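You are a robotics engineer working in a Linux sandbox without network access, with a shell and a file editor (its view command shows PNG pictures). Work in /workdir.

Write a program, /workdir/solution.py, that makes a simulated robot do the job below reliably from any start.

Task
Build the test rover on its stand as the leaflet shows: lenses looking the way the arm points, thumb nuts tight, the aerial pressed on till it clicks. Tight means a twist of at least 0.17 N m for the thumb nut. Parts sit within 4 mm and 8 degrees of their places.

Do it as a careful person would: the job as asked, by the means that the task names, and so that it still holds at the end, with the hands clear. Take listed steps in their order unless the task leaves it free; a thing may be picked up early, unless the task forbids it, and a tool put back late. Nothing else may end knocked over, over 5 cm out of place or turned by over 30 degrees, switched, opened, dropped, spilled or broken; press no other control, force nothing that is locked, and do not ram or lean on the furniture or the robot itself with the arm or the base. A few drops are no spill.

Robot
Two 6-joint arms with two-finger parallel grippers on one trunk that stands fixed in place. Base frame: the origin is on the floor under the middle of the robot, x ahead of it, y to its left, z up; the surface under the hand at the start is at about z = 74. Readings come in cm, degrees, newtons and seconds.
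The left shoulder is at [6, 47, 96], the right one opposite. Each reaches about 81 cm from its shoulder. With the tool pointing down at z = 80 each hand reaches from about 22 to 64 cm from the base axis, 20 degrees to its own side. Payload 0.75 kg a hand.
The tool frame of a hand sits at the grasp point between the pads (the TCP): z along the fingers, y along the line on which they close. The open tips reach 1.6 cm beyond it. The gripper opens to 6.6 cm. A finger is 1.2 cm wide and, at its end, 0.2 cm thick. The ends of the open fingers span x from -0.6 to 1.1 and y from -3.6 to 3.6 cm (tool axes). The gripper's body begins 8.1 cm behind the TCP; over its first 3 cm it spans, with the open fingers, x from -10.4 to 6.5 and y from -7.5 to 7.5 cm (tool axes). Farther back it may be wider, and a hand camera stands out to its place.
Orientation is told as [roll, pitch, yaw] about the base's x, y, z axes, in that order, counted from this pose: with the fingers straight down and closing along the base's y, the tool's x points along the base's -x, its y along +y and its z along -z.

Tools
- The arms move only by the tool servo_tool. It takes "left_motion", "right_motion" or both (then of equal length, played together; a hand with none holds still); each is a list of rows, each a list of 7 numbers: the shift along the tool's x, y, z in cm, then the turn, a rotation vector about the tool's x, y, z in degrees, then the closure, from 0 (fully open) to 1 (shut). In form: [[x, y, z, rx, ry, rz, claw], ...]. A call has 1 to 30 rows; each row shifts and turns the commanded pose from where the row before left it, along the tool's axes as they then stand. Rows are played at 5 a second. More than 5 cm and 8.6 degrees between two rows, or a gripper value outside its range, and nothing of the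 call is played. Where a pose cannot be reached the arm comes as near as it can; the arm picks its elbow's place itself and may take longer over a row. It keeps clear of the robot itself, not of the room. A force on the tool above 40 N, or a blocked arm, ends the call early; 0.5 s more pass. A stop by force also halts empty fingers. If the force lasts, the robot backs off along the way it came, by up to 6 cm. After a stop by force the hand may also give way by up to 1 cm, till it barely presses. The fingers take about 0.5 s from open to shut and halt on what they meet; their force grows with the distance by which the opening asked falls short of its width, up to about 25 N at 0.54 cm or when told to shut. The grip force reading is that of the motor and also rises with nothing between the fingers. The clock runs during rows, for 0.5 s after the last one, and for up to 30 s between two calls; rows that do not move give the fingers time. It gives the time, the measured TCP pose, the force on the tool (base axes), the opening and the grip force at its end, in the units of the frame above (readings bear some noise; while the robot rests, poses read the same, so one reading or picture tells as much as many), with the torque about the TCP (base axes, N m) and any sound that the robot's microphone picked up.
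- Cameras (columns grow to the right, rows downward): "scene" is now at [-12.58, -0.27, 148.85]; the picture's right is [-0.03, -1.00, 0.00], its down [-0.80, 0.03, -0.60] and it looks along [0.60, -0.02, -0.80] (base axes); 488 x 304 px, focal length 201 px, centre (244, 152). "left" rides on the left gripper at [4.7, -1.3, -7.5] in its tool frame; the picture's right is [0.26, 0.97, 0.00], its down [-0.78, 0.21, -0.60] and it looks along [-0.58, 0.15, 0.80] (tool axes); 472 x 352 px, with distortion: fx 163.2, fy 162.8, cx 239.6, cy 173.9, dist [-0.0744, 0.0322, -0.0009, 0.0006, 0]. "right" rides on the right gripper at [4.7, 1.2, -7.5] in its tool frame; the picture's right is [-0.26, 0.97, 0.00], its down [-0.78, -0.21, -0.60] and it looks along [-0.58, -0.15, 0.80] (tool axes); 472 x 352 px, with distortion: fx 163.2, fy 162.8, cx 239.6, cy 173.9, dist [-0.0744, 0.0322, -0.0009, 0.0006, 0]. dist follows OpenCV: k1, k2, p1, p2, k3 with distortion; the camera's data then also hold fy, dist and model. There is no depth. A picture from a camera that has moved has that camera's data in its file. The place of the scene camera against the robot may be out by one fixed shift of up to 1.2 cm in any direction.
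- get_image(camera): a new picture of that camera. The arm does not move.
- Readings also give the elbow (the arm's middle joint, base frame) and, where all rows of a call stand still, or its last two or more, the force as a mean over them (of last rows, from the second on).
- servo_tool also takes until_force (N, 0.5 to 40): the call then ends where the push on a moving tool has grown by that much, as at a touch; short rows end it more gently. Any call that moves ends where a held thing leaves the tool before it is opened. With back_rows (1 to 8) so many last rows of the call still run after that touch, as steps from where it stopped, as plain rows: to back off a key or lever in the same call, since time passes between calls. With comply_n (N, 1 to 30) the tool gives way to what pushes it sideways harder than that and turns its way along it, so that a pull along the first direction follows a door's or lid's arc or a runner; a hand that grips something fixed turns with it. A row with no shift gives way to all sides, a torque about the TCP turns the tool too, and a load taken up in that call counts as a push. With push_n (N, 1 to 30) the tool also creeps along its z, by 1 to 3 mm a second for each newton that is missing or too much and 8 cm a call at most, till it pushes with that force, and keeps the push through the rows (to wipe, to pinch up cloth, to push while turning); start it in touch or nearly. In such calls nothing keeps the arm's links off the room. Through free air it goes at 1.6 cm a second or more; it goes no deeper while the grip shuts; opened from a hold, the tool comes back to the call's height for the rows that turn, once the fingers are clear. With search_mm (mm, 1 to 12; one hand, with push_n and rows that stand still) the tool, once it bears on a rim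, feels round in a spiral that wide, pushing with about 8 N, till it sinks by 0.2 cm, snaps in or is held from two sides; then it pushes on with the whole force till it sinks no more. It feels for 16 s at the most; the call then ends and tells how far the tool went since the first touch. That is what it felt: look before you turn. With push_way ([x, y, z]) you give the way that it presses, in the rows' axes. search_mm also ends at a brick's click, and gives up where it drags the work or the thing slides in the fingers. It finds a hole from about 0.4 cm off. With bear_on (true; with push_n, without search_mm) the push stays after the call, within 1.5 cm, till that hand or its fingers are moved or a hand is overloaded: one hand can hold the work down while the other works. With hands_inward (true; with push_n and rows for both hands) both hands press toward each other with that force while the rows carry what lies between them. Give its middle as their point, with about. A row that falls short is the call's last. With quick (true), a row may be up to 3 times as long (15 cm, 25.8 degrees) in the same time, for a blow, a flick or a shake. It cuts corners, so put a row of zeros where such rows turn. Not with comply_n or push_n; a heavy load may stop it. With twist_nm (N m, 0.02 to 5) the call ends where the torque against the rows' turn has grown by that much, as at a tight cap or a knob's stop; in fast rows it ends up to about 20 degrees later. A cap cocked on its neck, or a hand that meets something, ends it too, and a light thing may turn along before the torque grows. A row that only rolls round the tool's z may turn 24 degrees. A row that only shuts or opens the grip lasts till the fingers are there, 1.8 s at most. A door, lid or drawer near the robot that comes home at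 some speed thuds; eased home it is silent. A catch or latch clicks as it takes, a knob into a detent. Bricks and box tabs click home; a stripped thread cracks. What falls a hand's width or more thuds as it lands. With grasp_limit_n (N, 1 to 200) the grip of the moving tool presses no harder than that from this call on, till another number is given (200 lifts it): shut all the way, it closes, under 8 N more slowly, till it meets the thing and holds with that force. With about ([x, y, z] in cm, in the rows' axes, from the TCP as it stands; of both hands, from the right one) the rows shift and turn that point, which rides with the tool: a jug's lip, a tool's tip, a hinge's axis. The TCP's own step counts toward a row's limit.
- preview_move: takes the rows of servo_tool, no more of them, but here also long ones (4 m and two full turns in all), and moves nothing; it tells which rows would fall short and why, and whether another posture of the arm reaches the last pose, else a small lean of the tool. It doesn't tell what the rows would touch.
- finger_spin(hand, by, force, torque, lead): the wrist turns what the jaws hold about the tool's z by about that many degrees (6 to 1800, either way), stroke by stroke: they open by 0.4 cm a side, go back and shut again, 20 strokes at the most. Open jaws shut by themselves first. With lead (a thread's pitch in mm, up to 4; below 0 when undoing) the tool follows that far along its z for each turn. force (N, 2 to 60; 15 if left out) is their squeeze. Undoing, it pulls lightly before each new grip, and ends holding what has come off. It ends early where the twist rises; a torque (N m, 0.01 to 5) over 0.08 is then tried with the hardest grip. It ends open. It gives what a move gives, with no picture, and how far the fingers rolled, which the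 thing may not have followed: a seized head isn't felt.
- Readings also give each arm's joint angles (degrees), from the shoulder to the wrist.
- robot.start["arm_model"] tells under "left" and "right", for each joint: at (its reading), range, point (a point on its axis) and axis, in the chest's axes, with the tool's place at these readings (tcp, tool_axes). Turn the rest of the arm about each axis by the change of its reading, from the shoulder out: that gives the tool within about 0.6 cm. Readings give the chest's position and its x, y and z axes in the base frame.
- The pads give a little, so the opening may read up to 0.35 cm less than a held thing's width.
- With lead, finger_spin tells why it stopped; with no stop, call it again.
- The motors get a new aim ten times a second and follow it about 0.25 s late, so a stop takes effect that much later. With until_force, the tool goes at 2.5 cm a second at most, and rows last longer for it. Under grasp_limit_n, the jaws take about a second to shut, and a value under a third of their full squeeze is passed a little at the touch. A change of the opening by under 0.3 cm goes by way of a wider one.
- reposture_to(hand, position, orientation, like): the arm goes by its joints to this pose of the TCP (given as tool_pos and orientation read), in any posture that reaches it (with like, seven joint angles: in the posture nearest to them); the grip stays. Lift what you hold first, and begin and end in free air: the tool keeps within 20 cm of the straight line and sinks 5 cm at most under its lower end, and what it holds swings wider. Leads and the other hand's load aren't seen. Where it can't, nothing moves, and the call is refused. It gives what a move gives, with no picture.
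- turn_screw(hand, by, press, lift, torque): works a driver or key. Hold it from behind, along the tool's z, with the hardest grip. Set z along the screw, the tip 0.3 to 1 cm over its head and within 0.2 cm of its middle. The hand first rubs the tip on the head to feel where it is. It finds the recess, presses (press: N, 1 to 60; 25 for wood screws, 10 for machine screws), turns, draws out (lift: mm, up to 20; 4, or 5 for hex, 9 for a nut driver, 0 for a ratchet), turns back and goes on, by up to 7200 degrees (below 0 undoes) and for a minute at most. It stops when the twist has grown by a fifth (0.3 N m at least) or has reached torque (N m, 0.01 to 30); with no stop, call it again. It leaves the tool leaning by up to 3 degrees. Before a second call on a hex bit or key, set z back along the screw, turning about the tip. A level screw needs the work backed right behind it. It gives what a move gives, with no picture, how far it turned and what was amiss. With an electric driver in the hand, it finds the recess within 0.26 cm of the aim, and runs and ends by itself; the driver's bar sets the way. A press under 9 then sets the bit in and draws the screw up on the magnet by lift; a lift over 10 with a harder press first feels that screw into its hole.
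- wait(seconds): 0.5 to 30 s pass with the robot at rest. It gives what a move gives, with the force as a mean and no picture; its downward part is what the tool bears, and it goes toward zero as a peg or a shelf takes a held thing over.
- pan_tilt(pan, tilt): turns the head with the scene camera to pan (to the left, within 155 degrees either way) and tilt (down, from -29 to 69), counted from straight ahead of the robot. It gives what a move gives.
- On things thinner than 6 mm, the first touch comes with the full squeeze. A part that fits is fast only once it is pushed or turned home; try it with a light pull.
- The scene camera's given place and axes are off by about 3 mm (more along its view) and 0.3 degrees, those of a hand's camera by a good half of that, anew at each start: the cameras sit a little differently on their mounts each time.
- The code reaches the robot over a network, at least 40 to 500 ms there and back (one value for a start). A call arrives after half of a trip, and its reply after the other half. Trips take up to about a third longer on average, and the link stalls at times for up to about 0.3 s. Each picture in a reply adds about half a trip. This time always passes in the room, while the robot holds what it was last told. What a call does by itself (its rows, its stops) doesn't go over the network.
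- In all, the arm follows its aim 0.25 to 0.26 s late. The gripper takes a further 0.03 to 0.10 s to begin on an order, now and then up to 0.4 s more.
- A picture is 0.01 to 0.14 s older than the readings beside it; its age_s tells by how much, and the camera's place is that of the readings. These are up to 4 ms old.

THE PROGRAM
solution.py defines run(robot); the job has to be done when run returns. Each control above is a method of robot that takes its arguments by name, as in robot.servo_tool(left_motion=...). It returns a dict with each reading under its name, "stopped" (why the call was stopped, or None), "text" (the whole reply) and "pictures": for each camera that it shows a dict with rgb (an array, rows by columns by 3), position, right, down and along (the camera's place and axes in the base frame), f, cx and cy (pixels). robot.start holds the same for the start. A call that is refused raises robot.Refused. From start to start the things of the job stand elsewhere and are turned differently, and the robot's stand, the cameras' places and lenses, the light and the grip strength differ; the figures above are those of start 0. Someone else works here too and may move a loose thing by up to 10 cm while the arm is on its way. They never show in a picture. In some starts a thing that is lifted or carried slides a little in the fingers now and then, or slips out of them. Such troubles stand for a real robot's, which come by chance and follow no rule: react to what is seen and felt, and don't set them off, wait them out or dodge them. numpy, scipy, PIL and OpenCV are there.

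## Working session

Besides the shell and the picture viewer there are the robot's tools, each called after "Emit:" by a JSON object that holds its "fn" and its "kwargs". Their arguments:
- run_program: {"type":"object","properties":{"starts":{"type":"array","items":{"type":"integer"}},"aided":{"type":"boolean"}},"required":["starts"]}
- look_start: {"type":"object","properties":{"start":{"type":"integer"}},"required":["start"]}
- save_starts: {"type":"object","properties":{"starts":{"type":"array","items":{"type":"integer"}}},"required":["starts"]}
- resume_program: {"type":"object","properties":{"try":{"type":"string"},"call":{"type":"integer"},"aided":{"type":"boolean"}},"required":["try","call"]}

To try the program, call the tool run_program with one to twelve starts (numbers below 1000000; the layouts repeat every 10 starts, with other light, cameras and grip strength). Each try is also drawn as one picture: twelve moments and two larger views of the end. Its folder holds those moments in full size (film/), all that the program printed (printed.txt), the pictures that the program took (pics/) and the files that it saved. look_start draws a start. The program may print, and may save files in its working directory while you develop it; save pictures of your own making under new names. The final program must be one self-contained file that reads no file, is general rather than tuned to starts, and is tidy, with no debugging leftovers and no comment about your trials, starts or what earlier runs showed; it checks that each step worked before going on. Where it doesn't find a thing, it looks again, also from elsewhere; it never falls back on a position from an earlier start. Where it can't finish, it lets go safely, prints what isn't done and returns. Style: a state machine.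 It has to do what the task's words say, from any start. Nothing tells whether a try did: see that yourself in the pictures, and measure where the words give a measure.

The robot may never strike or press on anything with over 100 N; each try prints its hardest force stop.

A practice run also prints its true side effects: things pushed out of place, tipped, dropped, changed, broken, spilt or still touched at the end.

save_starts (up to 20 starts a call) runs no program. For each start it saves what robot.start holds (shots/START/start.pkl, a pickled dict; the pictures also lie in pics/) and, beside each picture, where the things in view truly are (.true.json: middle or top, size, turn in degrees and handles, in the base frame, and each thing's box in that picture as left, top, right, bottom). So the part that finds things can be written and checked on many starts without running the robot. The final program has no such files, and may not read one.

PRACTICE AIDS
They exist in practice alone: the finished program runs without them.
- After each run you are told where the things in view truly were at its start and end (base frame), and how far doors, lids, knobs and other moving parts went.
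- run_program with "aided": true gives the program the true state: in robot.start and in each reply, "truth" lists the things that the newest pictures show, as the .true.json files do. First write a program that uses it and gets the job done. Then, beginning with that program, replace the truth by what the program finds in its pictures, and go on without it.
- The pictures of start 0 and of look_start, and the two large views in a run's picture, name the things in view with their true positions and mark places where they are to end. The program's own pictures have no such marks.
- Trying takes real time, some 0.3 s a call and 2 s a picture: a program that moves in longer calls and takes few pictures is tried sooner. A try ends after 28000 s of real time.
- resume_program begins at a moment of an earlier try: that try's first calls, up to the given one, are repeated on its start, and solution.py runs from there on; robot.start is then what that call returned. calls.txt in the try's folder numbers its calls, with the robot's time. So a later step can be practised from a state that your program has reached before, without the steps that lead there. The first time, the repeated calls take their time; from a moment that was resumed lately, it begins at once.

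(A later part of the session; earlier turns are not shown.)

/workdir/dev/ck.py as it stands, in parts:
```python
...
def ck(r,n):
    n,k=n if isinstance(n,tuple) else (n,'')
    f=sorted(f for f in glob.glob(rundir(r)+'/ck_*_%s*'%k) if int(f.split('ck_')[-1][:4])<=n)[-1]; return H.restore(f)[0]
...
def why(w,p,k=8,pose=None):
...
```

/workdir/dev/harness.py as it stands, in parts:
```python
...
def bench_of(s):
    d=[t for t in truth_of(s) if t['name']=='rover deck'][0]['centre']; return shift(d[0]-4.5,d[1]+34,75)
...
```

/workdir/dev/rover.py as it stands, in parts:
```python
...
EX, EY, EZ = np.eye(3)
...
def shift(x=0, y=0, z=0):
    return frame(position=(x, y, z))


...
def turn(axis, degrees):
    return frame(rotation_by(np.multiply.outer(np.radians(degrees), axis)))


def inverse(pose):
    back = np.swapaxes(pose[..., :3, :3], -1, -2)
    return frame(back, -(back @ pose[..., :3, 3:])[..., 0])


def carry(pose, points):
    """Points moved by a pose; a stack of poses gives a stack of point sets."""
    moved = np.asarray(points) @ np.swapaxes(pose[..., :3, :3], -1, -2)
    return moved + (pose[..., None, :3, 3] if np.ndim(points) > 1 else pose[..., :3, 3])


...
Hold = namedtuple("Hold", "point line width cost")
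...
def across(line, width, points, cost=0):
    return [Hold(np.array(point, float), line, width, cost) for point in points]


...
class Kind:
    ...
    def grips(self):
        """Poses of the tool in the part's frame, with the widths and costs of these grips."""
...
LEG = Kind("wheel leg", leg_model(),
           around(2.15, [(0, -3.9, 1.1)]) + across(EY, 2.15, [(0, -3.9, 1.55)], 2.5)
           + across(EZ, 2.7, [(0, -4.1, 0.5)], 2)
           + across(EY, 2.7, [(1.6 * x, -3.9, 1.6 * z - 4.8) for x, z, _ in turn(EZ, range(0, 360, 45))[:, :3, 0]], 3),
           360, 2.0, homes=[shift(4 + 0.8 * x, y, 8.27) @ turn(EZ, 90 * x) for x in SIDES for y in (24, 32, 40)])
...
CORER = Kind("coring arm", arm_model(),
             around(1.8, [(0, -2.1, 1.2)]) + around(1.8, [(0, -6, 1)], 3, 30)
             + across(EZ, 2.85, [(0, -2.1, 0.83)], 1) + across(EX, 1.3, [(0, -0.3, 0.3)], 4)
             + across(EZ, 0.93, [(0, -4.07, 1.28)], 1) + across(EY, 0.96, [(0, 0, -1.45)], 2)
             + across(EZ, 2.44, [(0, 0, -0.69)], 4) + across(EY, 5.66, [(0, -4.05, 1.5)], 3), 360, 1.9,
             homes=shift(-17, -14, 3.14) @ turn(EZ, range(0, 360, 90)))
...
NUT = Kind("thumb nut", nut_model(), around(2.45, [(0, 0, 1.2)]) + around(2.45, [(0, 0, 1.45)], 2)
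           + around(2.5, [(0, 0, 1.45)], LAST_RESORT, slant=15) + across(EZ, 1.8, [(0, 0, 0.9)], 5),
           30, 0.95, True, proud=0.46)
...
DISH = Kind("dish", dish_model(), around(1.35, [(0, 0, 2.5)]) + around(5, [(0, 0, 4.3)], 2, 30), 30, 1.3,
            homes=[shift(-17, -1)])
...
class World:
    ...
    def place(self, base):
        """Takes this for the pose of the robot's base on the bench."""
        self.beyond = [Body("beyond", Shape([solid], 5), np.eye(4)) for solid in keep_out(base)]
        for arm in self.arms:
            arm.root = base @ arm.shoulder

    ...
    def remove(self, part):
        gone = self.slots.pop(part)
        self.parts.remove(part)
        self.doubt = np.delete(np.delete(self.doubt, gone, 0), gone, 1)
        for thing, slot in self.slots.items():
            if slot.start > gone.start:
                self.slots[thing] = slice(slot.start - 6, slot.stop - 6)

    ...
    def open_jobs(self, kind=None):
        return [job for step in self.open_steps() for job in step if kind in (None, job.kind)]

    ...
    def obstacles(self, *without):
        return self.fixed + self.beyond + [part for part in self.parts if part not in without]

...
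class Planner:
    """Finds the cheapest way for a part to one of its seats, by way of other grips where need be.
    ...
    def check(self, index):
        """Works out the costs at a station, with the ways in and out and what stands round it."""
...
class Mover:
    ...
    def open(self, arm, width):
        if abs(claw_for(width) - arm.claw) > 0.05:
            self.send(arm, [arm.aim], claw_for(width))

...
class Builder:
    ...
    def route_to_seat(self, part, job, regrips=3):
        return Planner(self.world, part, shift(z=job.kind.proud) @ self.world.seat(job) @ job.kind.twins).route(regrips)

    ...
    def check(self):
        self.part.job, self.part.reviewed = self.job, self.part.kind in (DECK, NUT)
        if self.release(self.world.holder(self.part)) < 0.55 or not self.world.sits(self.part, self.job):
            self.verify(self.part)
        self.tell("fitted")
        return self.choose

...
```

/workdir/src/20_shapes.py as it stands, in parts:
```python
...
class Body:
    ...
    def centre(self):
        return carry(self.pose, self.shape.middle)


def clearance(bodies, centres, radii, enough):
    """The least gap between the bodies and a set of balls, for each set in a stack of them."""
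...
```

```bash
cd /workdir; cat dev/harness.py; cat src/78_scout.py; cat runs/048_start208/pics/663_left.json
```

```text
# development wrapper: logging, truth-based finding, checkpoints
import sys,os,pickle,time,json,glob,traceback; sys.path.insert(0,'/workdir/dev')
from rover import *
import rover
np.set_printoptions(precision=2,suppress=True,linewidth=220)
K={'rover chassis':CHASSIS,'wheel leg':LEG,'rover battery':BATTERY,'rover computer':COMPUTER,'rover deck':DECK,'solar wing':WING,'camera mast':MAST,'camera head':HEAD,'dish aerial':DISH,'coring arm':CORER,'thumb nut':NUT,'whip aerial':WHIP}
KINDS={k.name:k for k in list(K.values())+[NUT,WHIP]}
T0=time.time(); G={'n':0,'pic':0,'truth':None,'B':None,'t':0}; LOG=[]
def say(*a): print('[%d %ds %ds]'%(G['n'],G['t'],time.time()-T0),*a,flush=True)
class Spy:
    def __init__(s,r): s.r=r; s.start=r.start; s.Refused=r.Refused
    def __getattr__(s,k):
        def f(**a):
            r=getattr(s.r,k)(**a); G['n']+=1; G['t']=r.get('time',G['t'])
            if r.get('truth'):
                old=[t for t in G['truth'] or [] if t['name'] not in [x['name'] for x in r['truth']] or (t['name'] in('wheel leg','solar wing') and t not in r['truth'])]; G['truth']=r['truth']+old[:30]
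            if G['t']>G.get('until',9999): raise SystemError
            if k=='get_image': G['last']=r['pictures'][a['camera']]
            if r.get('stopped'): say('STOPPED',r['stopped'])
            odd=[l for l in r['text'].split('\n') if l and not l.startswith(('left_','right_','time','chest','head pan','left joints','right joints','truth','stops so far','stopped in'))]
            if odd and k!='get_image': say('TEXT',odd)
            return r
        return f
def tw(a,b,p): t=twist_between(a,b,p); return np.r_[np.degrees(t[:3]).round(1),t[3:]]
def true_of(part):
    c=[t for t in G['truth'] or [] if K.get(t['name']) is part.kind]
    if not c or G['B'] is None: return ''
    p=carry(G['B'],part.centre); t=min(c,key=lambda t:norm(t['centre']-p))
    return 'est-true %s yaw %.0f/%.0f tilt %.0f/%.0f'%(p-t['centre'],np.degrees(np.arctan2(part.pose[1,0],part.pose[0,0])),t['yaw'],np.degrees(np.arccos(min(1,part.pose[2,2]))),t['tilt'])
def wrap(cls,name):
    def deco(f):
        old=getattr(cls,name); setattr(cls,name,lambda s,*a,**k:f(old,s,*a,**k))
    return deco
@wrap(Mover,'send')
def _(old,s,arm,aims,*a,**k):
    q0,a0=arm.joints,arm.aim
    try: return old(s,arm,aims,*a,**k)
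    finally: LOG.append(dict(n=G['n'],side=arm.side,q0=q0,a0=a0,aims=np.array(aims),q=arm.joints,held=arm.part and arm.part.name,by=sys._getframe(2).f_code.co_name,F=s.reply[arm.side+'_contact_force'],M=s.reply[arm.side+'_moment']))
def force(s,arm): return 'F%s M%s'%(np.round(s.reply[arm.side+'_contact_force']).astype(int),np.array(s.reply[arm.side+'_moment']))
@wrap(Mover,'approach')
def _(old,s,arm,tools):
    try: old(s,arm,tools)
    finally: say('    approach',arm.side[0],'err',tw(tools[-1],arm.tool,tools[-1][:3,3]))
@wrap(Mover,'step')
def _(old,s,arm,t):
    old(s,arm,t); d=G.get('way')
    if d: G['trail'].append('%d,%d,%d'%tuple((100*(d.part.pose-d.target)[:3,3]).round()))
@wrap(Descent,'sink')
def _(old,s,floor,give):
    G['way'],G['trail']=s,['(%d)'%(100*s.height)]
    try: r=old(s,floor,give)
    finally: G['way']=None
    say('    sink',s.arm.side[0],'to %d,%d'%tuple((100*(s.tool_at(0)-s.target@s.arm.grip)[:2,3]).round()),':',' '.join(G['trail']),'lag %.2f/%.2f'%(s.lag,give),tw(s.target,s.part.pose,EZ)[:3]); return r
@wrap(Mover,'aim_at')
def _(old,s,arm,aim):
    q0,a0=arm.joints,arm.aim
    try: return old(s,arm,aim)
    finally: LOG.append(dict(n=G['n'],side=arm.side,q0=q0,a0=a0,aims=np.array([aim]),q=arm.joints,held=arm.part and arm.part.name,by='aim',F=s.reply[arm.side+'_contact_force'],M=s.reply[arm.side+'_moment']))
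def seat_err():
    b=G['builder']
    if not b.part or not b.job: return ''
    e=tw(b.world.nearest_seat(b.job,b.part.pose),b.part.pose,b.part.pose[:3,3]); return 'seat%s'%e if norm(e[3:5])<2 else ''
@wrap(Mover,'wiggle')
def _(old,s,arm,*a): old(s,arm,*a); say('    wiggle',a,force(s,arm),seat_err())
@wrap(Mover,'draw')
def _(old,s,arm,h):
    t,n=arm.tool,G['n']
    try: old(s,arm,h)
    finally: say('    draw',arm.side[0],'%.1f'%h,G['n']-n,(arm.tool-t)[:3,3],force(s,arm))
@wrap(Mover,'press')
def _(old,s,arm,p,n): old(s,arm,p,n); say('    press',n,force(s,arm),seat_err())
@wrap(Mover,'travel')
def _(old,s,arm,q): old(s,arm,q); say('    travel',arm.side,q.round().astype(int),'dq',arm.joints-q)
OBSERVE=World.observe
@wrap(World,'observe')
def _(old,s,arm,view):
    b=G.get('builder'); part=b and b.part; p0=view.pose; q0=part and part.pose; c=old(s,arm,view); G['pic']+=1
    say('    look',G['pic'],arm.side,'none' if c is None else '%.2f'%c.backing()[0],'cam %.1f %.2f'%(angle_between(p0,view.pose),norm(p0[:3,3]-view.centre)),
        *(['%.2f/%d'%c.backing(part),'moved',tw(q0,part.pose,part.centre),true_of(part)] if part and c and part in c.bodies else []))
    pickle.dump(dict(pic=G['last'],side=arm.side,pose=view.pose,prior=p0,past=np.packbits(view.past_fingers),mount=view.mount,tool=arm.tool,width=arm.width,n=G['n'],truth=G['truth'],B=G['B'],focus=part and part in s.parts and s.parts.index(part),
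        parts=[(p.name,p.pose,bool(s.holder(p)),p.job is not None) for p in s.parts]),open('p%03d.pkl'%G['pic'],'wb'))
    return c
@wrap(Planner,'route')
def _(old,s,most=3):
    t=time.time(); c,r=old(s,most)
    if most: say('  route %.1f (%.1fs)'%(c,time.time()-t),[(x.arm.side,float(x.width),'HERE SEAT REST AIR'.split()[x.station.role],'tilt %.0f'%np.degrees(np.arccos(-(x.station.pose@x.grip)[2,2]))) for x in r])
    return c,r
class P(pickle.Pickler):
    def persistent_id(s,o):
        if isinstance(o,Spy): return ('robot',)
        if isinstance(o,Kind): return ('kind',o.name)
        if isinstance(o,Shape): return ('shape',next((k for k,v in KINDS.items() if v.shape is o),None))
class U(pickle.Unpickler):
    def persistent_load(s,i): return G.get('robot') if i[0]=='robot' else KINDS[i[1]] if i[0]=='kind' else i[1] and KINDS[i[1]].shape
def restore(f):
    b,state,g=U(open(f,'rb')).load(); G.update(g); w=World([],b.world.arms[0].root@inverse(b.world.arms[0].shoulder)); b.world.beyond=w.beyond; G['builder']=b
    for o,n in zip(b.world.fixed,w.fixed): o.shape=n.shape
    for o in b.world.parts+[b]:
        if o.job: o.job=min((j for st in LEAFLET for j in st if j.kind is o.job.kind),key=lambda j:abs(j.x-o.job.x)+abs(j.y-o.job.y))
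    return b,getattr(b,state)
def watch(b):
    for nm in 'locate survey choose search inspect plan pick hand_over set_down rake fit tighten click check review recover let_go finish'.split():
        if hasattr(Builder,nm):
            def f(old,s,*a,nm=nm):
                if s.world and not a: P(open('ck_%04d_%s.pkl'%(G['n'],nm),'wb')).dump((s,nm,{k:G[k] for k in('n','pic','B')}))
                say(nm.upper(),s.part and s.part.name,['','aside','rake'][s.purpose],s.job and s.job[2:4],*a)
                if G.get('stop') and G['stop'](s,nm): return None
                r=old(s,*a)
                if nm=='check' and s.part.job: say('  SEATED?',s.part.name,tw(s.world.nearest_seat(s.job,s.part.pose),s.part.pose,s.part.pose[:3,3]))
                return r
            wrap(Builder,nm)(f)
@wrap(Scout,'admit')
def _(old,s,p,g):
    old(s,p,g); say('  admit',p.name,p.centre.round(1),'%.2f'%g.backing,true_of(p) or 'up %.2f'%p.pose[2,2])
def truth_of(s):
    seen={}
    for c in ['scene','left','right']:
        for t in json.load(open(f'/workdir/shots/{s%10}/pics/000_{c}.true.json'))['things']: seen[(t['name'],tuple(t['centre']))]=t
    return list(seen.values())
def bench_of(s):
    d=[t for t in truth_of(s) if t['name']=='rover deck'][0]['centre']; return shift(d[0]-4.5,d[1]+34,75)
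def world_of(s,start):
    Bi=inverse(bench_of(s)); w=World([Arm(h,start) for h in('left','right')],Bi)
    for t in truth_of(s):
        k=K[t['name']]; w.add(Part(k,Bi@shift(*t['centre'])@turn(EZ,t['yaw'])@turn(EY,t['tilt'])@shift(*-k.shape.middle)),RESTING); w.parts[-1].odd=t['tilt']>0
    return w
def tr(t):
    say('TROUBLE',t,'in',[f.name for f in traceback.extract_tb(t.__traceback__) if 'rover' in f.filename][1:])
    G['tr']=G.get('tr',0)+1
    if G['tr']>G.get('most',99): raise SystemError
rover.DEV_TROUBLE=tr; rover.DEV_SAY=say
@wrap(Scout,'find_in_hand')
def _(old,s,arm,v):
    g=arm.grip; r=old(s,arm,v); say('    in_hand',r,tw(np.eye(4),inverse(g)@arm.grip,np.zeros(3)),np.array([d[0] for d in DEV[-5:]])); return r
def main(robot,begin=None,resume=None,stop=None):
    G['robot']=spy=Spy(robot); G['stop']=stop; s=int(os.getcwd().split('start')[-1].split('_')[0]); G['B']=bench_of(s); G['s']=s
    watch(None)
    try:
        if resume: b,state=restore(resume)
        else: G['builder']=b=Builder(spy); state=None
        if begin: state=begin(b) or state
        b.run(state or b.locate)
    except Exception: print(traceback.format_exc()[-1500:])
    pickle.dump(LOG,open('moves.pkl','wb')); say('END cpu %.0f'%time.process_time()); print(' '*G.get('pad',3000))
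def skipping(skip):
    old=World.open_steps; World.open_steps=lambda s:[st for st in old(s) if not any(st[0] in LEAFLET[i] for i in skip)]
def side_view(b,o,p,elev,dist=13,seen=()):
    C=frame(Rotation.random(9000,random_state=1).as_matrix(),p)@shift(z=-dist)@turn(EX,-18); q=o.solve(C@inverse(o.mount)); d=unit(C[:,:3,3]-p)
    c=strain(q)+abs(q-o.joints).max(1)/100+10*abs(d[:,2]-elev)+sum(4*np.maximum(d@e,0)**2 for e in seen)
    for i in np.argsort(c)[:300]:
        if np.isfinite(c[i]) and clearance(b.world.obstacles(),*o.balls(q[i],6.6),3)>1.5: b.mover.open(o,6.6); b.mover.travel(o,q[i]); b.mover.look(o); say('SHOWN',G['pic']); return d[i]
def by_truth(b):
    b.world=world_of(G['s'],b.robot.start); b.mover=Mover(b.robot,b.world)
    b.scout=Scout(b.mover)
    for a in b.world.arms: b.mover.look(a)
    return b.choose
def no_tighten():
    def f(old,s): s.part.fast=True; s.part.kind.proud_dev=1; say('(tighten skipped)'); return s.choose
    wrap(Builder,'tighten')(f)
def go_on(n=5):
    old=World.open_steps
    def f(s):
        b=G.get('builder'); held=b and b.world and b.world.holder(b.part)
        return list(filter(None,([j for j in st if not b or b.troubles[j]<n or (held and j==b.job)] for st in old(s))))
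    World.open_steps=f; rover.MOST_TROUBLES=n


class Scout:
    """Looks for parts with the hands' cameras, and adds them to the world."""

    BY_SIZE = CHASSIS, DECK, WING, LEG, BATTERY, COMPUTER, CORER, DISH, MAST, WHIP, HEAD, NUT
    # Places on the bench to look at, and from how far.
    ROUND = ((-21, 16, 31), (-21, 40, 31), (-8, 45, 31), (7.5, 39, 26), (7.5, 27, 26), (-8, 22, 31), (8, 8, 28),
             (-10, 2, 31), (-21, -10, 31), (-8, -22, 31), (8, -10, 28), (6, -38, 31), (-8, -45, 31), (-21, -38, 31))

    def __init__(self, mover):
        self.mover, self.world, self.hints = mover, mover.world, []

    def face(self, point, distance, before, arms):
        """Turns a hand's camera on a point, away from the places before. Gives the arm, or None."""
        def effort(arm):
            return norm(arm.root[:3, 3] - point) + 0.3 * norm(arm.tool[:3, 3] - point)

        for arm in sorted(arms, key=effort):
            goal = vantage(self.world, arm, point, distance, before)
            if goal is not None:
                if not self.world.other(arm).part:
                    self.mover.park(self.world.other(arm))
                self.mover.travel(arm, goal)
                if not arm.part:
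                    self.mover.open(arm, WIDE_OPEN)
                return arm
        return None

    def view(self, point, distance, before=()):
        """A list with the contour of one new view of a point, or an empty one."""
        for farther in (0, 4, 9):
            arm = self.face(point, distance + farther, [contour.view.centre for contour in before], self.world.arms)
            if arm:
                return list(filter(None, [self.mover.look(arm)]))
        return []

    def admit(self, part, sighting):
        part.pose, part.misses, part.proven = sighting.pose, 0, False
        self.world.add(part, 4 * sighting.doubt + spread(0.5, 0.05))

    def search(self):
        if self.world.missing:
            self.sweep()
            self.follow_up()

    def sweep(self):
        """Looks over the whole bench for all that is missing."""
        views = [view for x, y, distance in self.ROUND
                 for view in self.view(RANDOM.normal((x, y, 1), (0.2, 1.5, 0)), distance)]
        evidence = [Evidence(seen.view, self.world.obstacles()) for seen in views]
        for kind in self.BY_SIZE if views else ():
            while self.world.lacks(kind):
                sighting = sight(kind, evidence)
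                part = sighting and Part(kind, sighting.pose)
                if part and not (sighting.sure and sighting.backing > (0.9 if kind is NUT else 0.7)):
                    self.hints.append(part)
                if not (part and sighting.sure):
                    break
                self.admit(part, sighting)
                for each in evidence:
                    each.cover(part)

    def follow_up(self):
        """Looks closely where a part was half seen, and where one that was known is no longer seen."""
        self.hints += [part for part in self.world.parts if part.misses > 1 and not part.job]
        while self.hints:
            hint = self.hints.pop(0)
            if hint in self.world.parts or self.world.lacks(hint.kind):
                self.inspect(hint)

    def inspect(self, part):
        """Looks afresh, from several sides, for a part near the place that it had. Tells whether it is found."""
        if part in self.world.parts:
            self.world.remove(part)
        views, evidence, sighting = [], [], None
        for distance in (18, 16, 17, 30) if part.kind is NUT else (24, 25, 27, 33):
            near = sighting and sighting.sure
            views += self.view(carry(sighting.pose if near else part.pose, part.shape.middle), distance, views)
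            evidence += [Evidence(seen.view, self.world.obstacles()) for seen in views[len(evidence):]]
            if len(views) > 1:
                sighting = sight(part.kind, evidence, [part.pose, sighting.pose] if near else [part.pose])
                if (sighting and sighting.sure and sighting.backing > (0.73 if near else 0.8)
                        and (near or sighting.pose[2, 2] > 0.9)):
                    break
        if sighting and sighting.sure:
            self.admit(part, sighting)
        return part in self.world.parts

    def find_in_hand(self, arm, views):
        """Tries other ways in which the part may lie between the fingers. Tells whether one fits better."""
        part, evidence = arm.part, [Evidence(seen.view, self.world.obstacles(arm.part)) for seen in views]
        pads = arm.tool @ inverse(PAD) @ shift(z=0.6)
        slips = RANDOM.normal(0, (0.03, 0.5, 0.06, 0.4, 0.02, 0.5), (3000, 6)) * RANDOM.uniform(0.2, 1.5, (3000, 1))
        poses = pads @ screw(slips) @ inverse(pads) @ part.pose
        poses = distinct(part.kind, poses[np.argsort(-evidence[0].quick_scores(part.shape, poses))], 4, 8)
        poses = poses if part.proven else [*poses, *flipped(part.shape, part.pose)]
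        kept, *others = (examine(part.kind, pose, spread(3, 0.15), evidence) for pose in (part.pose, *poses))
        best = max(others, key=lambda sighting: sighting.score)
        if best.backing < max(kept.backing + 0.1, 0.6) or best.score < kept.score:
            return False
        part.pose, arm.grip = best.pose, inverse(best.pose) @ arm.tool
        return True
{"position": [63.68, 51.83, 97.05], "right": [-0.0443, -0.6695, 0.7415], "down": [-0.8707, 0.3898, 0.2999], "along": [-0.4898, -0.6323, -0.6003], "f": 163.2, "cx": 239.6, "cy": 173.9, "fy": 162.8, "dist": [-0.0744, 0.0322, -0.0009, 0.0006, 0], "model": "radial", "age_s": 0.026}
```

```bash
cd /workdir/dev; ls ../runs/047_start203/ck_* | head -60 | xargs -n1 basename | tr '\n' ' '; cat > t5.py <<'E'
from ck import *
b=ck('047_start203',(560,'choose')); w=b.world
print([(p.name,bool(p.job)) for p in w.parts]); print(w.arms[0].root[:3,3], w.arms[0].errors[2])
E
./py t5.py; cat see.py; cat src/65_find.py 2>/dev/null | head -5; sed -n 1,300p ../src/65_find.py | grep -n "def \|class "
```

```text
ck_0000_locate.pkl ck_0006_survey.pkl ck_0064_inspect.pkl ck_0068_pick.pkl ck_0068_plan.pkl ck_0080_plan.pkl ck_0080_set_down.pkl ck_0109_choose.pkl ck_0109_inspect.pkl ck_0116_pick.pkl ck_0116_plan.pkl ck_0128_plan.pkl ck_0128_set_down.pkl ck_0143_choose.pkl ck_0143_inspect.pkl ck_0147_pick.pkl ck_0147_plan.pkl ck_0158_plan.pkl ck_0158_set_down.pkl ck_0173_choose.pkl ck_0173_inspect.pkl ck_0177_pick.pkl ck_0177_plan.pkl ck_0190_plan.pkl ck_0190_set_down.pkl ck_0205_choose.pkl ck_0205_inspect.pkl ck_0211_pick.pkl ck_0211_plan.pkl ck_0224_fit.pkl ck_0224_plan.pkl ck_0243_check.pkl ck_0248_choose.pkl ck_0248_inspect.pkl ck_0255_pick.pkl ck_0255_plan.pkl ck_0267_hand_over.pkl ck_0267_plan.pkl ck_0283_fit.pkl ck_0283_plan.pkl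 ck_0307_check.pkl ck_0312_choose.pkl ck_0312_pick.pkl ck_0312_plan.pkl ck_0329_fit.pkl ck_0329_plan.pkl ck_0353_check.pkl ck_0358_choose.pkl ck_0358_pick.pkl ck_0358_plan.pkl ck_0373_fit.pkl ck_0373_plan.pkl ck_0397_check.pkl ck_0402_choose.pkl ck_0402_pick.pkl ck_0402_plan.pkl ck_0417_fit.pkl ck_0417_plan.pkl ck_0444_recover.pkl ck_0447_plan.pkl [('deck', False), ('wheel leg', True), ('wheel leg', True), ('wheel leg', False), ('wheel leg', True), ('battery', False), ('coring arm', False), ('dish', False), ('red aerial', False), ('thumb nut', False), ('solar wing', False), ('solar wing', False), ('mast', False), ('wheel leg', False), ('computer', False), ('camera head', False), ('thumb nut', False), ('chassis', True), ('wheel leg', True)]
[-45.9   47.44  21.16] [ 0.   -0.   -0.    1.61  0.75 -0.18]
# see.py run ids... [c=half] [d=0] [S=scale] [n=cols] [N=size] [at=x,y,z] [top=rows]
from dv import *
KINDS={k.name:k for k in vars(rover).copy().values() if isinstance(k,Kind)}
def rundir(r): return r if '/' in r else sorted(glob.glob('/workdir/runs/*start'+r[1:]) if r[0]=='s' else glob.glob('/workdir/runs/'+r+'*'))[-1]
W=World([],np.eye(4))
def pic(run,i):
    d=load('%s/p%03d.pkl'%(run,i)); v=View(d['pic'],d['pose']); v.d=d
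    if 'past' in d: v.open=np.unpackbits(d['past']).reshape(v.open.shape)
    v.hide_fingers(d.get('mount',inverse(d['tool'])@d['pose']),d['width'])
    return v,[Part(KINDS[p[0]],p[1]) for p in d['parts']]
if __name__=='__main__':
    o=dict(a.split('=') for a in sys.argv if '=' in a); a=[a for a in sys.argv[1:] if '=' not in a]; run=rundir(a[0]); ims=[]
    for i in a[1:]:
        if ':' in i: r,i=i.split(':'); run=rundir(r)
        v,parts=pic(run,int(i)); f=v.d['focus']; crop=None
        if 'c' in o: crop=(eval(o['at']) if 'at' in o else carry(parts[f].pose,eval(o['lp'])) if 'lp' in o else parts[f].centre,float(o['c']),int(o.get('N',400)))
        S=float(o.get('S',1.5)) if not crop else min(8,crop[2]/(2*crop[1]*v.focal/abs(v.project(np.array(crop[0],float))[1])))
        im=overlay(v,W.fixed+parts,S=S,crop=crop,dots=o.get('d')!='0')
        if not crop: im=im[:int(S*int(o.get('top',260)))].copy()
        ims.append(lab(im,i))
    sheet(ims,min(len(ims),int(o.get('n',4 if 'c' in o else 2))))
18:def find_bench(picture, bodies):
37:class Evidence:
40:    def __init__(self, view, bodies):
64:    def cast(self, body):
74:    def cover(self, body):
79:    def gains(self, paint, where):
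82:    def quick_scores(self, shape, poses):
94:    def seeds(self, kind, count):
124:def within(span, points):
128:def ground_under(points):
132:def distinct(kind, poses, count, degrees=35):
142:def flipped(shape, pose):
147:def buried(evidence, points, depth):
152:def likely_poses(kind, seeds, evidence):
156:    def scores(poses):
177:def at_rest(kind, pose):
195:def bore_seen(view, pose):
204:def examine(kind, pose, doubt, evidence):
231:def sight(kind, evidence, expected=()):
235:    def clearest(pose):
239:    def note(sighting, credit):
247:    def consider(poses, views=None):
256:    def turn_about(points, rotations):
262:    def best():
```

```bash
cd /workdir/dev; cat > t5.py <<'E'
from ck import *
b=ck('047_start203',(560,'choose')); w=b.world
for p in w.parts: print(p.name,bool(p.job),p.centre.round(1))
print(H.bench_of(8)[:3,3], H.bench_of(3)[:3,3])
legs=[p for p in w.loose if p.kind is LEG]
w.remove(legs[1]); p=legs[0]
for a in w.arms: a.errors[:]=0
w.place(inverse(H.bench_of(8)))
beds,ch=LEG.shape.beds; print(beds[:,2].round(2),ch.round(2))
bed=beds[beds[:,2,1].argmax()]
c=carry(inverse(H.bench_of(8)),np.array([60.1,32.7,78.4])); print(c)
for yaw in range(0,360,1):
    pose=shift(*c[:2])@turn(EZ,yaw)@shift(*-carry(bed,LEG.shape.middle)[:2])@bed
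    if abs(np.degrees(np.arctan2(pose[1,0],pose[0,0]))-141)<0.51: break
p.pose=pose; print(pose.round(2), p.centre, carry(pose,np.array([0,-3.9,1.1])))
why(w,p,14)
p.dead_ends=5
job=w.open_jobs(LEG)[0]
print(b.route_to_seat(p,job)[0])
P=Planner(w,p); P.check(0); print(np.isfinite(P.costs[0]).sum(1))
E
./py t5.py; sed -n 1,300p ../src/20_shapes.py | grep -n "def beds" -A28
```

```text
deck False [  4.5 -34.    1.3]
wheel leg True [-8.2 -8.4  5.5]
wheel leg True [7.4 7.3 5.3]
wheel leg False [ 7.1 32.   5.3]
wheel leg True [ 7.4 -0.5  5.5]
battery False [-19.7 -42.1   1.5]
coring arm False [-20.9 -12.    0.9]
dish False [-11.7  15.9   2.4]
red aerial False [-17.   -8.    4.1]
thumb nut False [-24.2   7.7   0.2]
solar wing False [ -8.7 -24.5   1.6]
solar wing False [ -8.6 -39.    1.6]
mast False [-17.   16.    5.8]
wheel leg False [ 0.9 24.   5.3]
computer False [-18.1 -25.9   1.5]
camera head False [-17.8 -33.8   1.8]
thumb nut False [ -4.  -44.    0.8]
chassis True [-0.4 -1.2  7.7]
wheel leg True [ 7.4 -8.3  5.5]
[51.  -1.3 75. ] [51.  -1.3 75. ]
[[ 0.    1.   -0.    5.24]
 [ 0.93 -0.19 -0.31  0.86]
 [-0.93 -0.19 -0.31  0.86]
 [-0.96 -0.   -0.28  1.55]
 [ 0.96 -0.   -0.28  1.55]
 [ 0.75 -0.66  0.07  0.81]
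 [-0.75 -0.66  0.07  0.81]
 [ 0.    1.   -0.07  5.09]
 [ 0.    0.   -1.    1.87]
 [ 0.01 -0.88  0.47  1.37]
 [ 0.   -0.4  -0.92  0.6 ]
 [ 0.   -1.    0.    0.49]
 [-0.03  1.   -0.08  5.09]
 [-0.03 -0.88  0.47  1.38]
 [ 0.04  1.   -0.08  5.1 ]
 [-0.37 -0.84  0.39  1.33]
 [ 0.39 -0.84  0.38  1.32]
 [ 0.8  -0.59  0.    0.83]
 [ 0.63  0.72 -0.3   4.36]
 [ 0.05 -0.88  0.47  1.38]
 [ 0.09 -0.88  0.47  1.39]
 [-0.11 -0.88  0.46  1.4 ]
 [ 0.13 -0.88  0.46  1.4 ]
 [ 0.95 -0.11 -0.3   1.13]
 [ 0.95  0.11 -0.3   2.03]
 [-0.15 -0.87  0.46  1.4 ]
 [-0.88  0.34 -0.33  2.92]
 [ 0.17 -0.87  0.46  1.4 ]
 [-0.95 -0.11 -0.3   1.13]
 [-0.95  0.11 -0.3   2.03]
 [-0.2  -0.87  0.45  1.4 ]
 [ 0.22 -0.87  0.45  1.39]
 [ 0.88  0.34 -0.33  2.92]
 [ 0.78  0.54 -0.32  3.71]
 [-0.24 -0.86  0.44  1.39]
 [ 0.26 -0.86  0.44  1.38]
 [-0.78  0.54 -0.32  3.71]
 [-0.28 -0.86  0.43  1.38]
 [-0.63  0.72 -0.3   4.36]
 [ 0.3  -0.85  0.42  1.37]
 [ 0.45  0.86 -0.24  4.83]
 [ 0.35 -0.85  0.4   1.35]
 [-0.45  0.86 -0.24  4.83]
 [-0.41 -0.83  0.37  1.3 ]
 [ 0.65  0.    0.76  6.56]
 [-1.    0.    0.04  3.11]
 [-0.8   0.    0.6   5.81]
 [ 0.97 -0.   -0.26  1.68]
 [-0.98  0.    0.21  3.94]
 [-0.99 -0.   -0.13  2.29]
 [-0.68  0.    0.73  6.42]
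 [-0.89  0.    0.46  5.1 ]
 [ 1.    0.    0.    2.91]
 [ 1.    0.    0.09  3.32]
 [ 0.87  0.    0.49  5.29]
 [ 0.44  0.    0.9   7.24]
 [-1.   -0.   -0.04  2.7 ]
 [ 0.71  0.    0.7   6.28]
 [-0.62  0.    0.79  6.69]
 [-0.15  0.    0.99  7.67]
 [-0.23  0.    0.97  7.59]
 [-0.32  0.    0.95  7.48]
 [-0.06  0.    1.    7.72]
 [ 0.02  0.    1.    7.73]
 [ 0.11  0.    0.99  7.7 ]
 [ 0.97  0.    0.26  4.14]
 [ 0.77  0.    0.64  5.97]
 [-0.95  0.    0.3   4.34]
 [ 0.99  0.    0.17  3.73]
 [ 0.99 -0.   -0.17  2.08]
 [ 0.19  0.    0.98  7.64]
 [-0.4   0.    0.92  7.33]
 [ 0.28  0.    0.96  7.54]
 [ 0.91  0.    0.42  4.92]
 [-0.47  0.    0.88  7.15]
 [ 0.82  0.    0.57  5.64]
 [ 0.51  0.    0.86  7.05]
 [ 0.36  0.    0.93  7.41]
 [ 0.58  0.    0.81  6.82]
 [-0.93  0.    0.38  4.73]
 [-0.98 -0.   -0.21  1.88]
 [ 1.   -0.   -0.09  2.49]
 [-0.99  0.    0.13  3.53]
 [-0.55  0.    0.84  6.94]
 [ 0.94  0.    0.34  4.53]
 [-0.74  0.    0.67  6.13]
 [-0.85  0.    0.53  5.47]
 [ 0.24  0.96 -0.16  5.08]
 [ 0.44 -0.82  0.36  1.29]
 [-0.24  0.96 -0.16  5.08]
 [-0.46 -0.82  0.35  1.27]
 [-0.31 -0.36 -0.88  0.74]
 [ 0.31 -0.36 -0.88  0.74]
 [ 0.48 -0.81  0.33  1.25]
 [-0.51 -0.8   0.32  1.23]
 [ 0.53 -0.79  0.3   1.21]
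 [-0.55 -0.78  0.28  1.18]
 [ 0.58 -0.77  0.26  1.15]
 [-0.6  -0.76  0.24  1.12]
 [ 0.62 -0.75  0.22  1.09]
 [-0.64 -0.74  0.2   1.05]
 [ 0.67 -0.72  0.18  1.01]
 [-0.69 -0.71  0.15  0.97]
 [ 0.71 -0.7   0.12  0.92]
 [ 0.11  0.99 -0.1   5.11]
 [-0.73 -0.68  0.09  0.87]
 [-0.39 -0.84  0.38  1.32]
 [-0.78 -0.63  0.03  0.82]
 [-0.93 -0.25 -0.27  0.86]
 [-0.12  0.99 -0.11  5.12]
 [ 0.93 -0.25 -0.27  0.86]
 [ 0.09 -0.38 -0.92  0.64]
 [-0.09 -0.38 -0.92  0.64]
 [-0.83 -0.55 -0.04  0.85]
 [ 0.86 -0.51 -0.07  0.86]
 [ 0.   -0.99 -0.11  0.49]
 [ 0.2  -0.37 -0.91  0.69]
 [-0.2  -0.37 -0.91  0.69]
 [-0.8  -0.59 -0.    0.83]
 [-0.88 -0.46 -0.11  0.87]
 [ 0.9  -0.41 -0.16  0.87]
 [-0.92 -0.35 -0.2   0.87]
 [ 0.93 -0.29 -0.24  0.87]
 [-0.93 -0.23 -0.29  0.87]
 [ 0.49 -0.34 -0.81  0.82]
 [-0.49 -0.34 -0.81  0.82]
 [-0.74 -0.28 -0.61  0.9 ]
 [ 0.74 -0.28 -0.61  0.9 ]
 [ 0.22 -0.98 -0.    0.59]
 [-0.22 -0.98 -0.    0.59]
 [ 0.15  0.98 -0.12  5.12]
 [-0.95 -0.07 -0.3   1.29]
 [-0.95  0.07 -0.3   1.86]
 [-0.18  0.98 -0.13  5.11]
 [ 0.9   0.29 -0.32  2.75]
 [ 0.22  0.96 -0.15  5.09]
 [-0.28  0.94 -0.18  5.06]
 [-0.8   0.51 -0.33  3.6 ]
 [-0.5   0.83 -0.25  4.75]
 [ 0.37  0.91 -0.21  4.97]
 [ 0.06 -0.99 -0.08  0.51]
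 [-0.06 -0.99 -0.08  0.51]
 [-0.07 -0.99 -0.07  0.51]
 [ 0.07 -0.99 -0.07  0.51]
 [-0.51 -0.59 -0.63  0.84]
 [ 0.51 -0.59 -0.63  0.84]] [0.16 0.07 0.07 0.05 0.05 0.03 0.02 0.02 0.02 0.02 0.01 0.01 0.01 0.01 0.01 0.01 0.01 0.01 0.   0.   0.   0.   0.   0.   0.   0.   0.   0.   0.   0.   0.   0.   0.   0.   0.   0.   0.   0.   0.   0.   0.   0.   0.
 0.   0.   0.   0.   0.   0.   0.   0.   0.   0.   0.   0.   0.   0.   0.   0.   0.   0.   0.   0.   0.   0.   0.   0.   0.   0.   0.   0.   0.   0.   0.   0.   0.   0.   0.   0.   0.   0.   0.   0.   0.   0.   0.
 0.   0.   0.   0.   0.   0.   0.   0.   0.   0.   0.   0.   0.   0.   0.   0.   0.   0.   0.   0.   0.   0.   0.   0.   0.   0.   0.   0.   0.   0.   0.   0.   0.   0.   0.   0.   0.   0.   0.   0.   0.   0.   0.
 0.   0.   0.   0.   0.   0.   0.   0.   0.   0.   0.   0.   0.   0.   0.   0.   0.  ]
[ 9.1 34.   3.4]
[[-0.78  0.    0.63 10.94]
 [ 0.63  0.    0.78 36.28]
 [ 0.    1.   -0.    5.24]
 [ 0.    0.    0.    1.  ]] [ 9.1  34.    2.86] [11.64 37.13  1.34]
   (-1.05, 'beyond') l w 2.15 tilt 22 roll 0.00 [-0.0, -2.7, 0.9] 1.5+1.5
   (-1.16, 'rack_mod') l w 2.15 tilt 22 roll 0.00 [0.0, -2.9, 0.4] 0.3+1.5
   (-1.17, 'beyond') l w 2.15 tilt 22 roll 0.00 [-0.0, -3.1, 1.1] 1.5+0.5
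   (-1.17, 'beyond') l w 2.15 tilt 15 roll 0.00 [-0.0, -2.7, 1.1] 1.2+1.5
   (-1.19, 'beyond') l w 2.15 tilt 15 roll 0.00 [0.0, -2.8, 0.5] 0.3+1.5
   (-1.43, 'beyond') l w 2.15 tilt 8 roll 0.00 [0.0, -2.7, 0.6] 0.4+1.5
   (-1.47, 'rack_mod') l w 2.15 tilt 22 roll 0.00 [-0.0, -3.6, 1.3] 1.5+0.0
   (-1.49, 'beyond') l w 2.15 tilt 8 roll 0.00 [-0.0, -2.7, 1.2] 0.9+1.5
   (-1.49, 'beyond') l w 2.15 tilt 15 roll 0.00 [0.0, -3.3, 0.6] 0.3+0.5
   (-1.55, 'beyond') l w 2.15 tilt 15 roll 0.00 [-0.0, -3.1, 1.2] 1.2+0.5
   (-1.57, 'beyond') l w 2.15 tilt 15 roll 0.00 [0.0, -3.8, 0.8] 0.3+0.0
   (-1.62, 'rack_mod') l w 2.15 tilt 22 roll 0.00 [0.0, -3.4, 0.6] 0.3+0.5
   (-1.63, 'beyond') l w 2.15 tilt 15 roll 0.00 [-0.0, -3.6, 1.3] 1.2+0.0
   (-1.71, 'beyond') l w 2.15 tilt 8 roll 0.00 [-0.0, -3.2, 1.3] 0.9+0.5
[519 0s 1s]   route inf (0.9s) []
inf
[0 0]
104:    def beds(self):
105-        """Poses in which the shape lies on a face of its convex hull, the likeliest first, and their chances."""
106-        hull = ConvexHull(self.edges)
107-        a, b, c = self.edges[hull.simplices].swapaxes(0, 1)
108-        _, first, face = np.unique(np.round(hull.equations[:, :3] * 20) + 0, True, True, axis=0)
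109-        areas = np.bincount(face, norm(np.cross(b - a, c - a), axis=1))
110-        order = np.argsort(-areas)
111-        return (np.array([shift(z=-plane[3]) @ upright(-plane[:3]) for plane in hull.equations[first[order]]]),
112-                areas[order] / areas.sum())
113-
114-    @cached_property
115-    def sights(self):
116-        """Many directions; for each 60 points that show and 20 just beside them, their paints, and the area."""
117-        random, found = np.random.default_rng(0), []
118-        directions, cell = unit(random.normal(size=(3000, 3))), (self.radius + 0.8) / 22
119-        grid = np.mgrid[-22:23, -22:23, :1].reshape(3, -1).T * cell
120-        for direction in directions[spaced(directions, 150)]:
121-            eye = self.middle + 30 * direction
122-            scene = Scene([Body("", self, np.eye(4))], eye)
123-            rays = unit(grid @ upright(direction)[:3, :3] - 30 * direction)
124-            depth, met = scene.cast(rays)
125-            gaps, (rows, columns) = distance_transform_edt(met.reshape(45, 45) < 0, cell, return_indices=True)
126-            zones = np.flatnonzero(met >= 0), np.flatnonzero(abs(gaps - 0.55 - cell) < cell / 2)
127-            some = np.concatenate([zone[((np.arange(count) + random.random(count)) * len(zone) / count).astype(int)]
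128-                                   for zone, count in zip(zones, (60, 20))])
129-            nearest = (45 * rows + columns).ravel()[some]
130-            found.append((direction, np.float32(eye + rays[some] * depth[nearest, None]).T, scene.paint[met[nearest]],
131-                          len(zones[0]) * cell ** 2))
132-        return [np.array(column) for column in zip(*found)]
```

```bash
nproc; cd /workdir/dev; cat > t6.py <<'E'
from ck import *
import multiprocessing as mp
H.say=lambda *a:None
def setup(lay,extra):
    b=ck('047_start203',(560,'choose')); w=b.world
    for p in list(w.loose):
        if p.kind in (DISH,CORER,NUT): w.remove(p)
    legs=[p for p in w.loose if p.kind is LEG]
    w.remove(legs[1])
    for a in w.arms: a.errors[:]=0
    w.place(inverse(H.bench_of(lay)))
    return b,w,legs[0]
OLD=list(LEG.holds)
NEW={'old':[], 'plate':across(EX,1.42,[(0,-0.7,0.2)],4), 'peg':across(EX,0.98,[(0,0,-1.2)],4)+across(EY,0.98,[(0,0,-1.3)],4),
 'plateZ':across(EZ,0.46,[(0,-1.3,0.23)],4)+across(EZ,2.45,[(0,0,-0.76)],4),
 'tyre':[Hold(np.array((0,-3.9,-4.8)),l,5.82,5) for l in turn(EY,range(0,180,30))[:,:3,0]]}
GR={}
for k,v in NEW.items():
    LEG.holds=(v or OLD); LEG.__dict__.pop('grips',None); GR[k]=LEG.grips; print(k,len(LEG.grips[0]))
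def one(seed):
    r=np.random.default_rng(seed); lay=[0,1,2,3,4][seed%5]; b,w,p=setup(lay,None)
    beds=LEG.shape.beds[0]; i=r.choice([0,0,0,1,2,3,4,5,6,9]); bed=beds[i]
    for _ in range(1000):
        c=r.uniform((-6,-16),(13,44))
        pose=shift(*c)@turn(EZ,r.uniform(0,360))@shift(*-carry(bed,LEG.shape.middle)[:2])@bed
        if clearance(w.obstacles(p)[1:],carry(shift(z=0.45)@pose,LEG.shape.edges),0,1)>0.0: break
    p.pose=pose; p.dead_ends=3; out=[]
    for k in NEW:
        LEG.__dict__['grips']=GR[k]; P=Planner(w,p); P.check(0); out.append(float((P.costs[0]+P.grip_costs).min()))
    return lay,i,c,out
with mp.Pool(4) as pool: R=pool.map(one,range(200))
A=np.array([r[3] for r in R]); print(list(NEW))
print('fail old',np.isinf(A[:,0]).mean(),'>15',(A[:,0]>15).mean())
for j in range(1,A.shape[1]): print(list(NEW)[j],np.isinf(A[:,[0,j]]).all(1).mean(),(A[:,[0,j]]>15).all(1).mean())
print('all',np.isinf(A).all(1).mean(),(A>15).all(1).mean())
for r in R:
    if r[3][0]>15: print(r[0],r[1],r[2].round(1),np.round(r[3],1))
E
time ./py t6.py
```

```text
2
old 960
plate 158
peg 91
plateZ 162
tyre 964
['old', 'plate', 'peg', 'plateZ', 'tyre']
fail old 0.185 >15 0.23
plate 0.155 0.205
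peg 0.13 0.18
plateZ 0.14 0.195
tyre 0.11 0.145
all 0.085 0.12
0 6 [ 9.5 38.8] [inf inf inf inf 7.1]
0 4 [ 9.4 14.9] [inf inf inf inf inf]
1 3 [  5.8 -14.7] [45.9  inf  inf  inf  inf]
0 3 [ 6.8 17.4] [inf inf inf inf inf]
2 0 [ 12.4 -15.2] [ inf 11.8  7.6  inf  7.2]
0 3 [ 0.4 20.1] [36.8  inf  inf  inf  7.1]
1 4 [ 7.9 35.7] [inf inf inf inf inf]
2 0 [ 8.3 31.6] [inf inf inf inf inf]
0 5 [ 9.8 16.9] [inf inf inf inf inf]
4 1 [-4.4 11.3] [21.3  inf  inf  inf  6.2]
2 0 [10.3 29.1] [ inf 35.3 10.4 38.5  inf]
0 0 [  6.9 -14.8] [ inf 12.3 11.1  inf  6.9]
1 2 [ 8.7 24.3] [inf inf inf inf inf]
2 2 [ 8.2 30.8] [inf inf inf inf inf]
0 0 [ 0.9 17.3] [ inf  inf  inf  9.5 43.8]
3 2 [10.1 24.4] [ inf  inf  inf  inf 46.7]
4 0 [  2.3 -15.5] [ inf 39.   5.9  4.7  6.9]
4 0 [ 4.7 15.5] [ inf  inf  inf 25.9  inf]
2 0 [ 8.4 20.2] [ inf 10.  12.3  inf 42.1]
0 4 [ 7.  15.1] [ inf  inf  inf  inf 14.1]
4 0 [ 9.  27.3] [inf inf inf inf inf]
0 5 [ 5. 20.] [ inf  inf  inf  inf 26.5]
2 2 [ 7.8 39.1] [inf inf inf inf inf]
0 0 [ 4.3 20.7] [inf inf inf inf inf]
3 0 [ 4.1 17.3] [20.8  8.3  7.  38.7  6.9]
0 3 [ 5.9 18. ] [inf inf inf inf inf]
2 0 [10.  31.9] [ inf  inf 13.6  5.4  inf]
4 0 [ 1.6 13.9] [ inf  inf 13.1  inf  inf]
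0 4 [ 5.5 16.7] [inf inf inf inf inf]
1 0 [ 3.6 19.9] [ inf  inf 43.2 12.6  7. ]
4 2 [ 7.9 33.1] [inf inf inf inf inf]
0 1 [ 5.  17.8] [inf inf inf inf 9.6]
0 2 [-1.7 20.9] [21.3  inf  inf  inf  6.8]
0 4 [ 5.8 26.4] [inf inf inf inf inf]
0 3 [-0.9 36.2] [inf inf 8.5 7.4 7.1]
1 6 [ 5.9 20.7] [27.7  inf  inf  inf  inf]
2 0 [ 8.9 22. ] [inf inf inf inf inf]
0 3 [ 5.3 20.6] [56.1  inf  inf  inf 12. ]
0 0 [ 7.4 17.7] [inf inf inf inf inf]
2 0 [ 0.3 38.2] [inf inf inf 5.  9.3]
3 2 [ 8.8 19.7] [28.8  inf  inf  inf 11.3]
1 9 [ 5.3 40.8] [inf inf inf inf 6.7]
0 5 [ 4.1 14.2] [29.4  inf  inf  inf 22.5]
0 0 [ 6.7 17.2] [ inf  inf 38.4  inf  inf]
4 1 [ 6.5 21.3] [inf inf inf inf inf]
1 0 [ 0.1 14.4] [ inf 12.   8.8  4.8  8. ]
real	0m13.940s
user	0m25.558s
sys	0m0.333s
```

```bash
cd /workdir; python3 - <<'E'
import glob
from PIL import Image
fs=sorted(glob.glob('runs/048_start209/pics/*.png'),key=lambda f:int(f.split('/')[-1].split('_')[0]))
fs=fs[3:]
sel=fs[254:263]; print([f.split('/')[-1] for f in sel])
W=Image.new('RGB',(472*3,352*3))
for i,f in enumerate(sel): W.paste(Image.open(f),(472*(i%3),352*(i//3)))
W.save('tmp/m209.png')
E
sed -n 1165,1205p runs/048_start209/calls.txt | tr '\n' ';'
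```

```text
['1059_left.png', '1063_left.png', '1262_left.png', '1265_left.png', '1268_left.png', '1270_left.png', '1272_left.png', '1274_left.png', '1276_left.png']
1165 1661.1 s servo_tool;1166 1663.3 s servo_tool;1167 1664.2 s reposture_to;1168 1665.0 s reposture_to;1169 1666.0 s servo_tool;1170 1669.0 s servo_tool;1171 1670.0 s servo_tool;1172 1672.2 s servo_tool;1173 1673.0 s reposture_to;1174 1673.8 s reposture_to;1175 1674.9 s servo_tool;1176 1678.3 s servo_tool;1177 1679.3 s servo_tool;1178 1681.1 s servo_tool;1179 1682.0 s reposture_to;1180 1682.8 s reposture_to;1181 1683.8 s servo_tool;1182 1686.5 s servo_tool;1183 1688.0 s servo_tool;1184 1690.5 s servo_tool;1185 1691.3 s reposture_to;1186 1692.1 s reposture_to;1187 1693.1 s servo_tool;1188 1695.0 s servo_tool;1189 1696.6 s servo_tool;1190 1698.0 s servo_tool;1191 1698.8 s reposture_to;1192 1699.7 s reposture_to;1193 1700.7 s servo_tool;1194 1702.0 s servo_tool;1195 1703.0 s servo_tool;1196 1704.4 s servo_tool;1197 1705.2 s reposture_to;1198 1706.1 s reposture_to;1199 1707.6 s servo_tool;1200 1708.9 s servo_tool;1201 1709.9 s servo_tool;1202 1711.5 s servo_tool;1203 1711.6 s get_image;1204 1712.8 s reposture_to;1205 1716.9 s servo_tool;
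```

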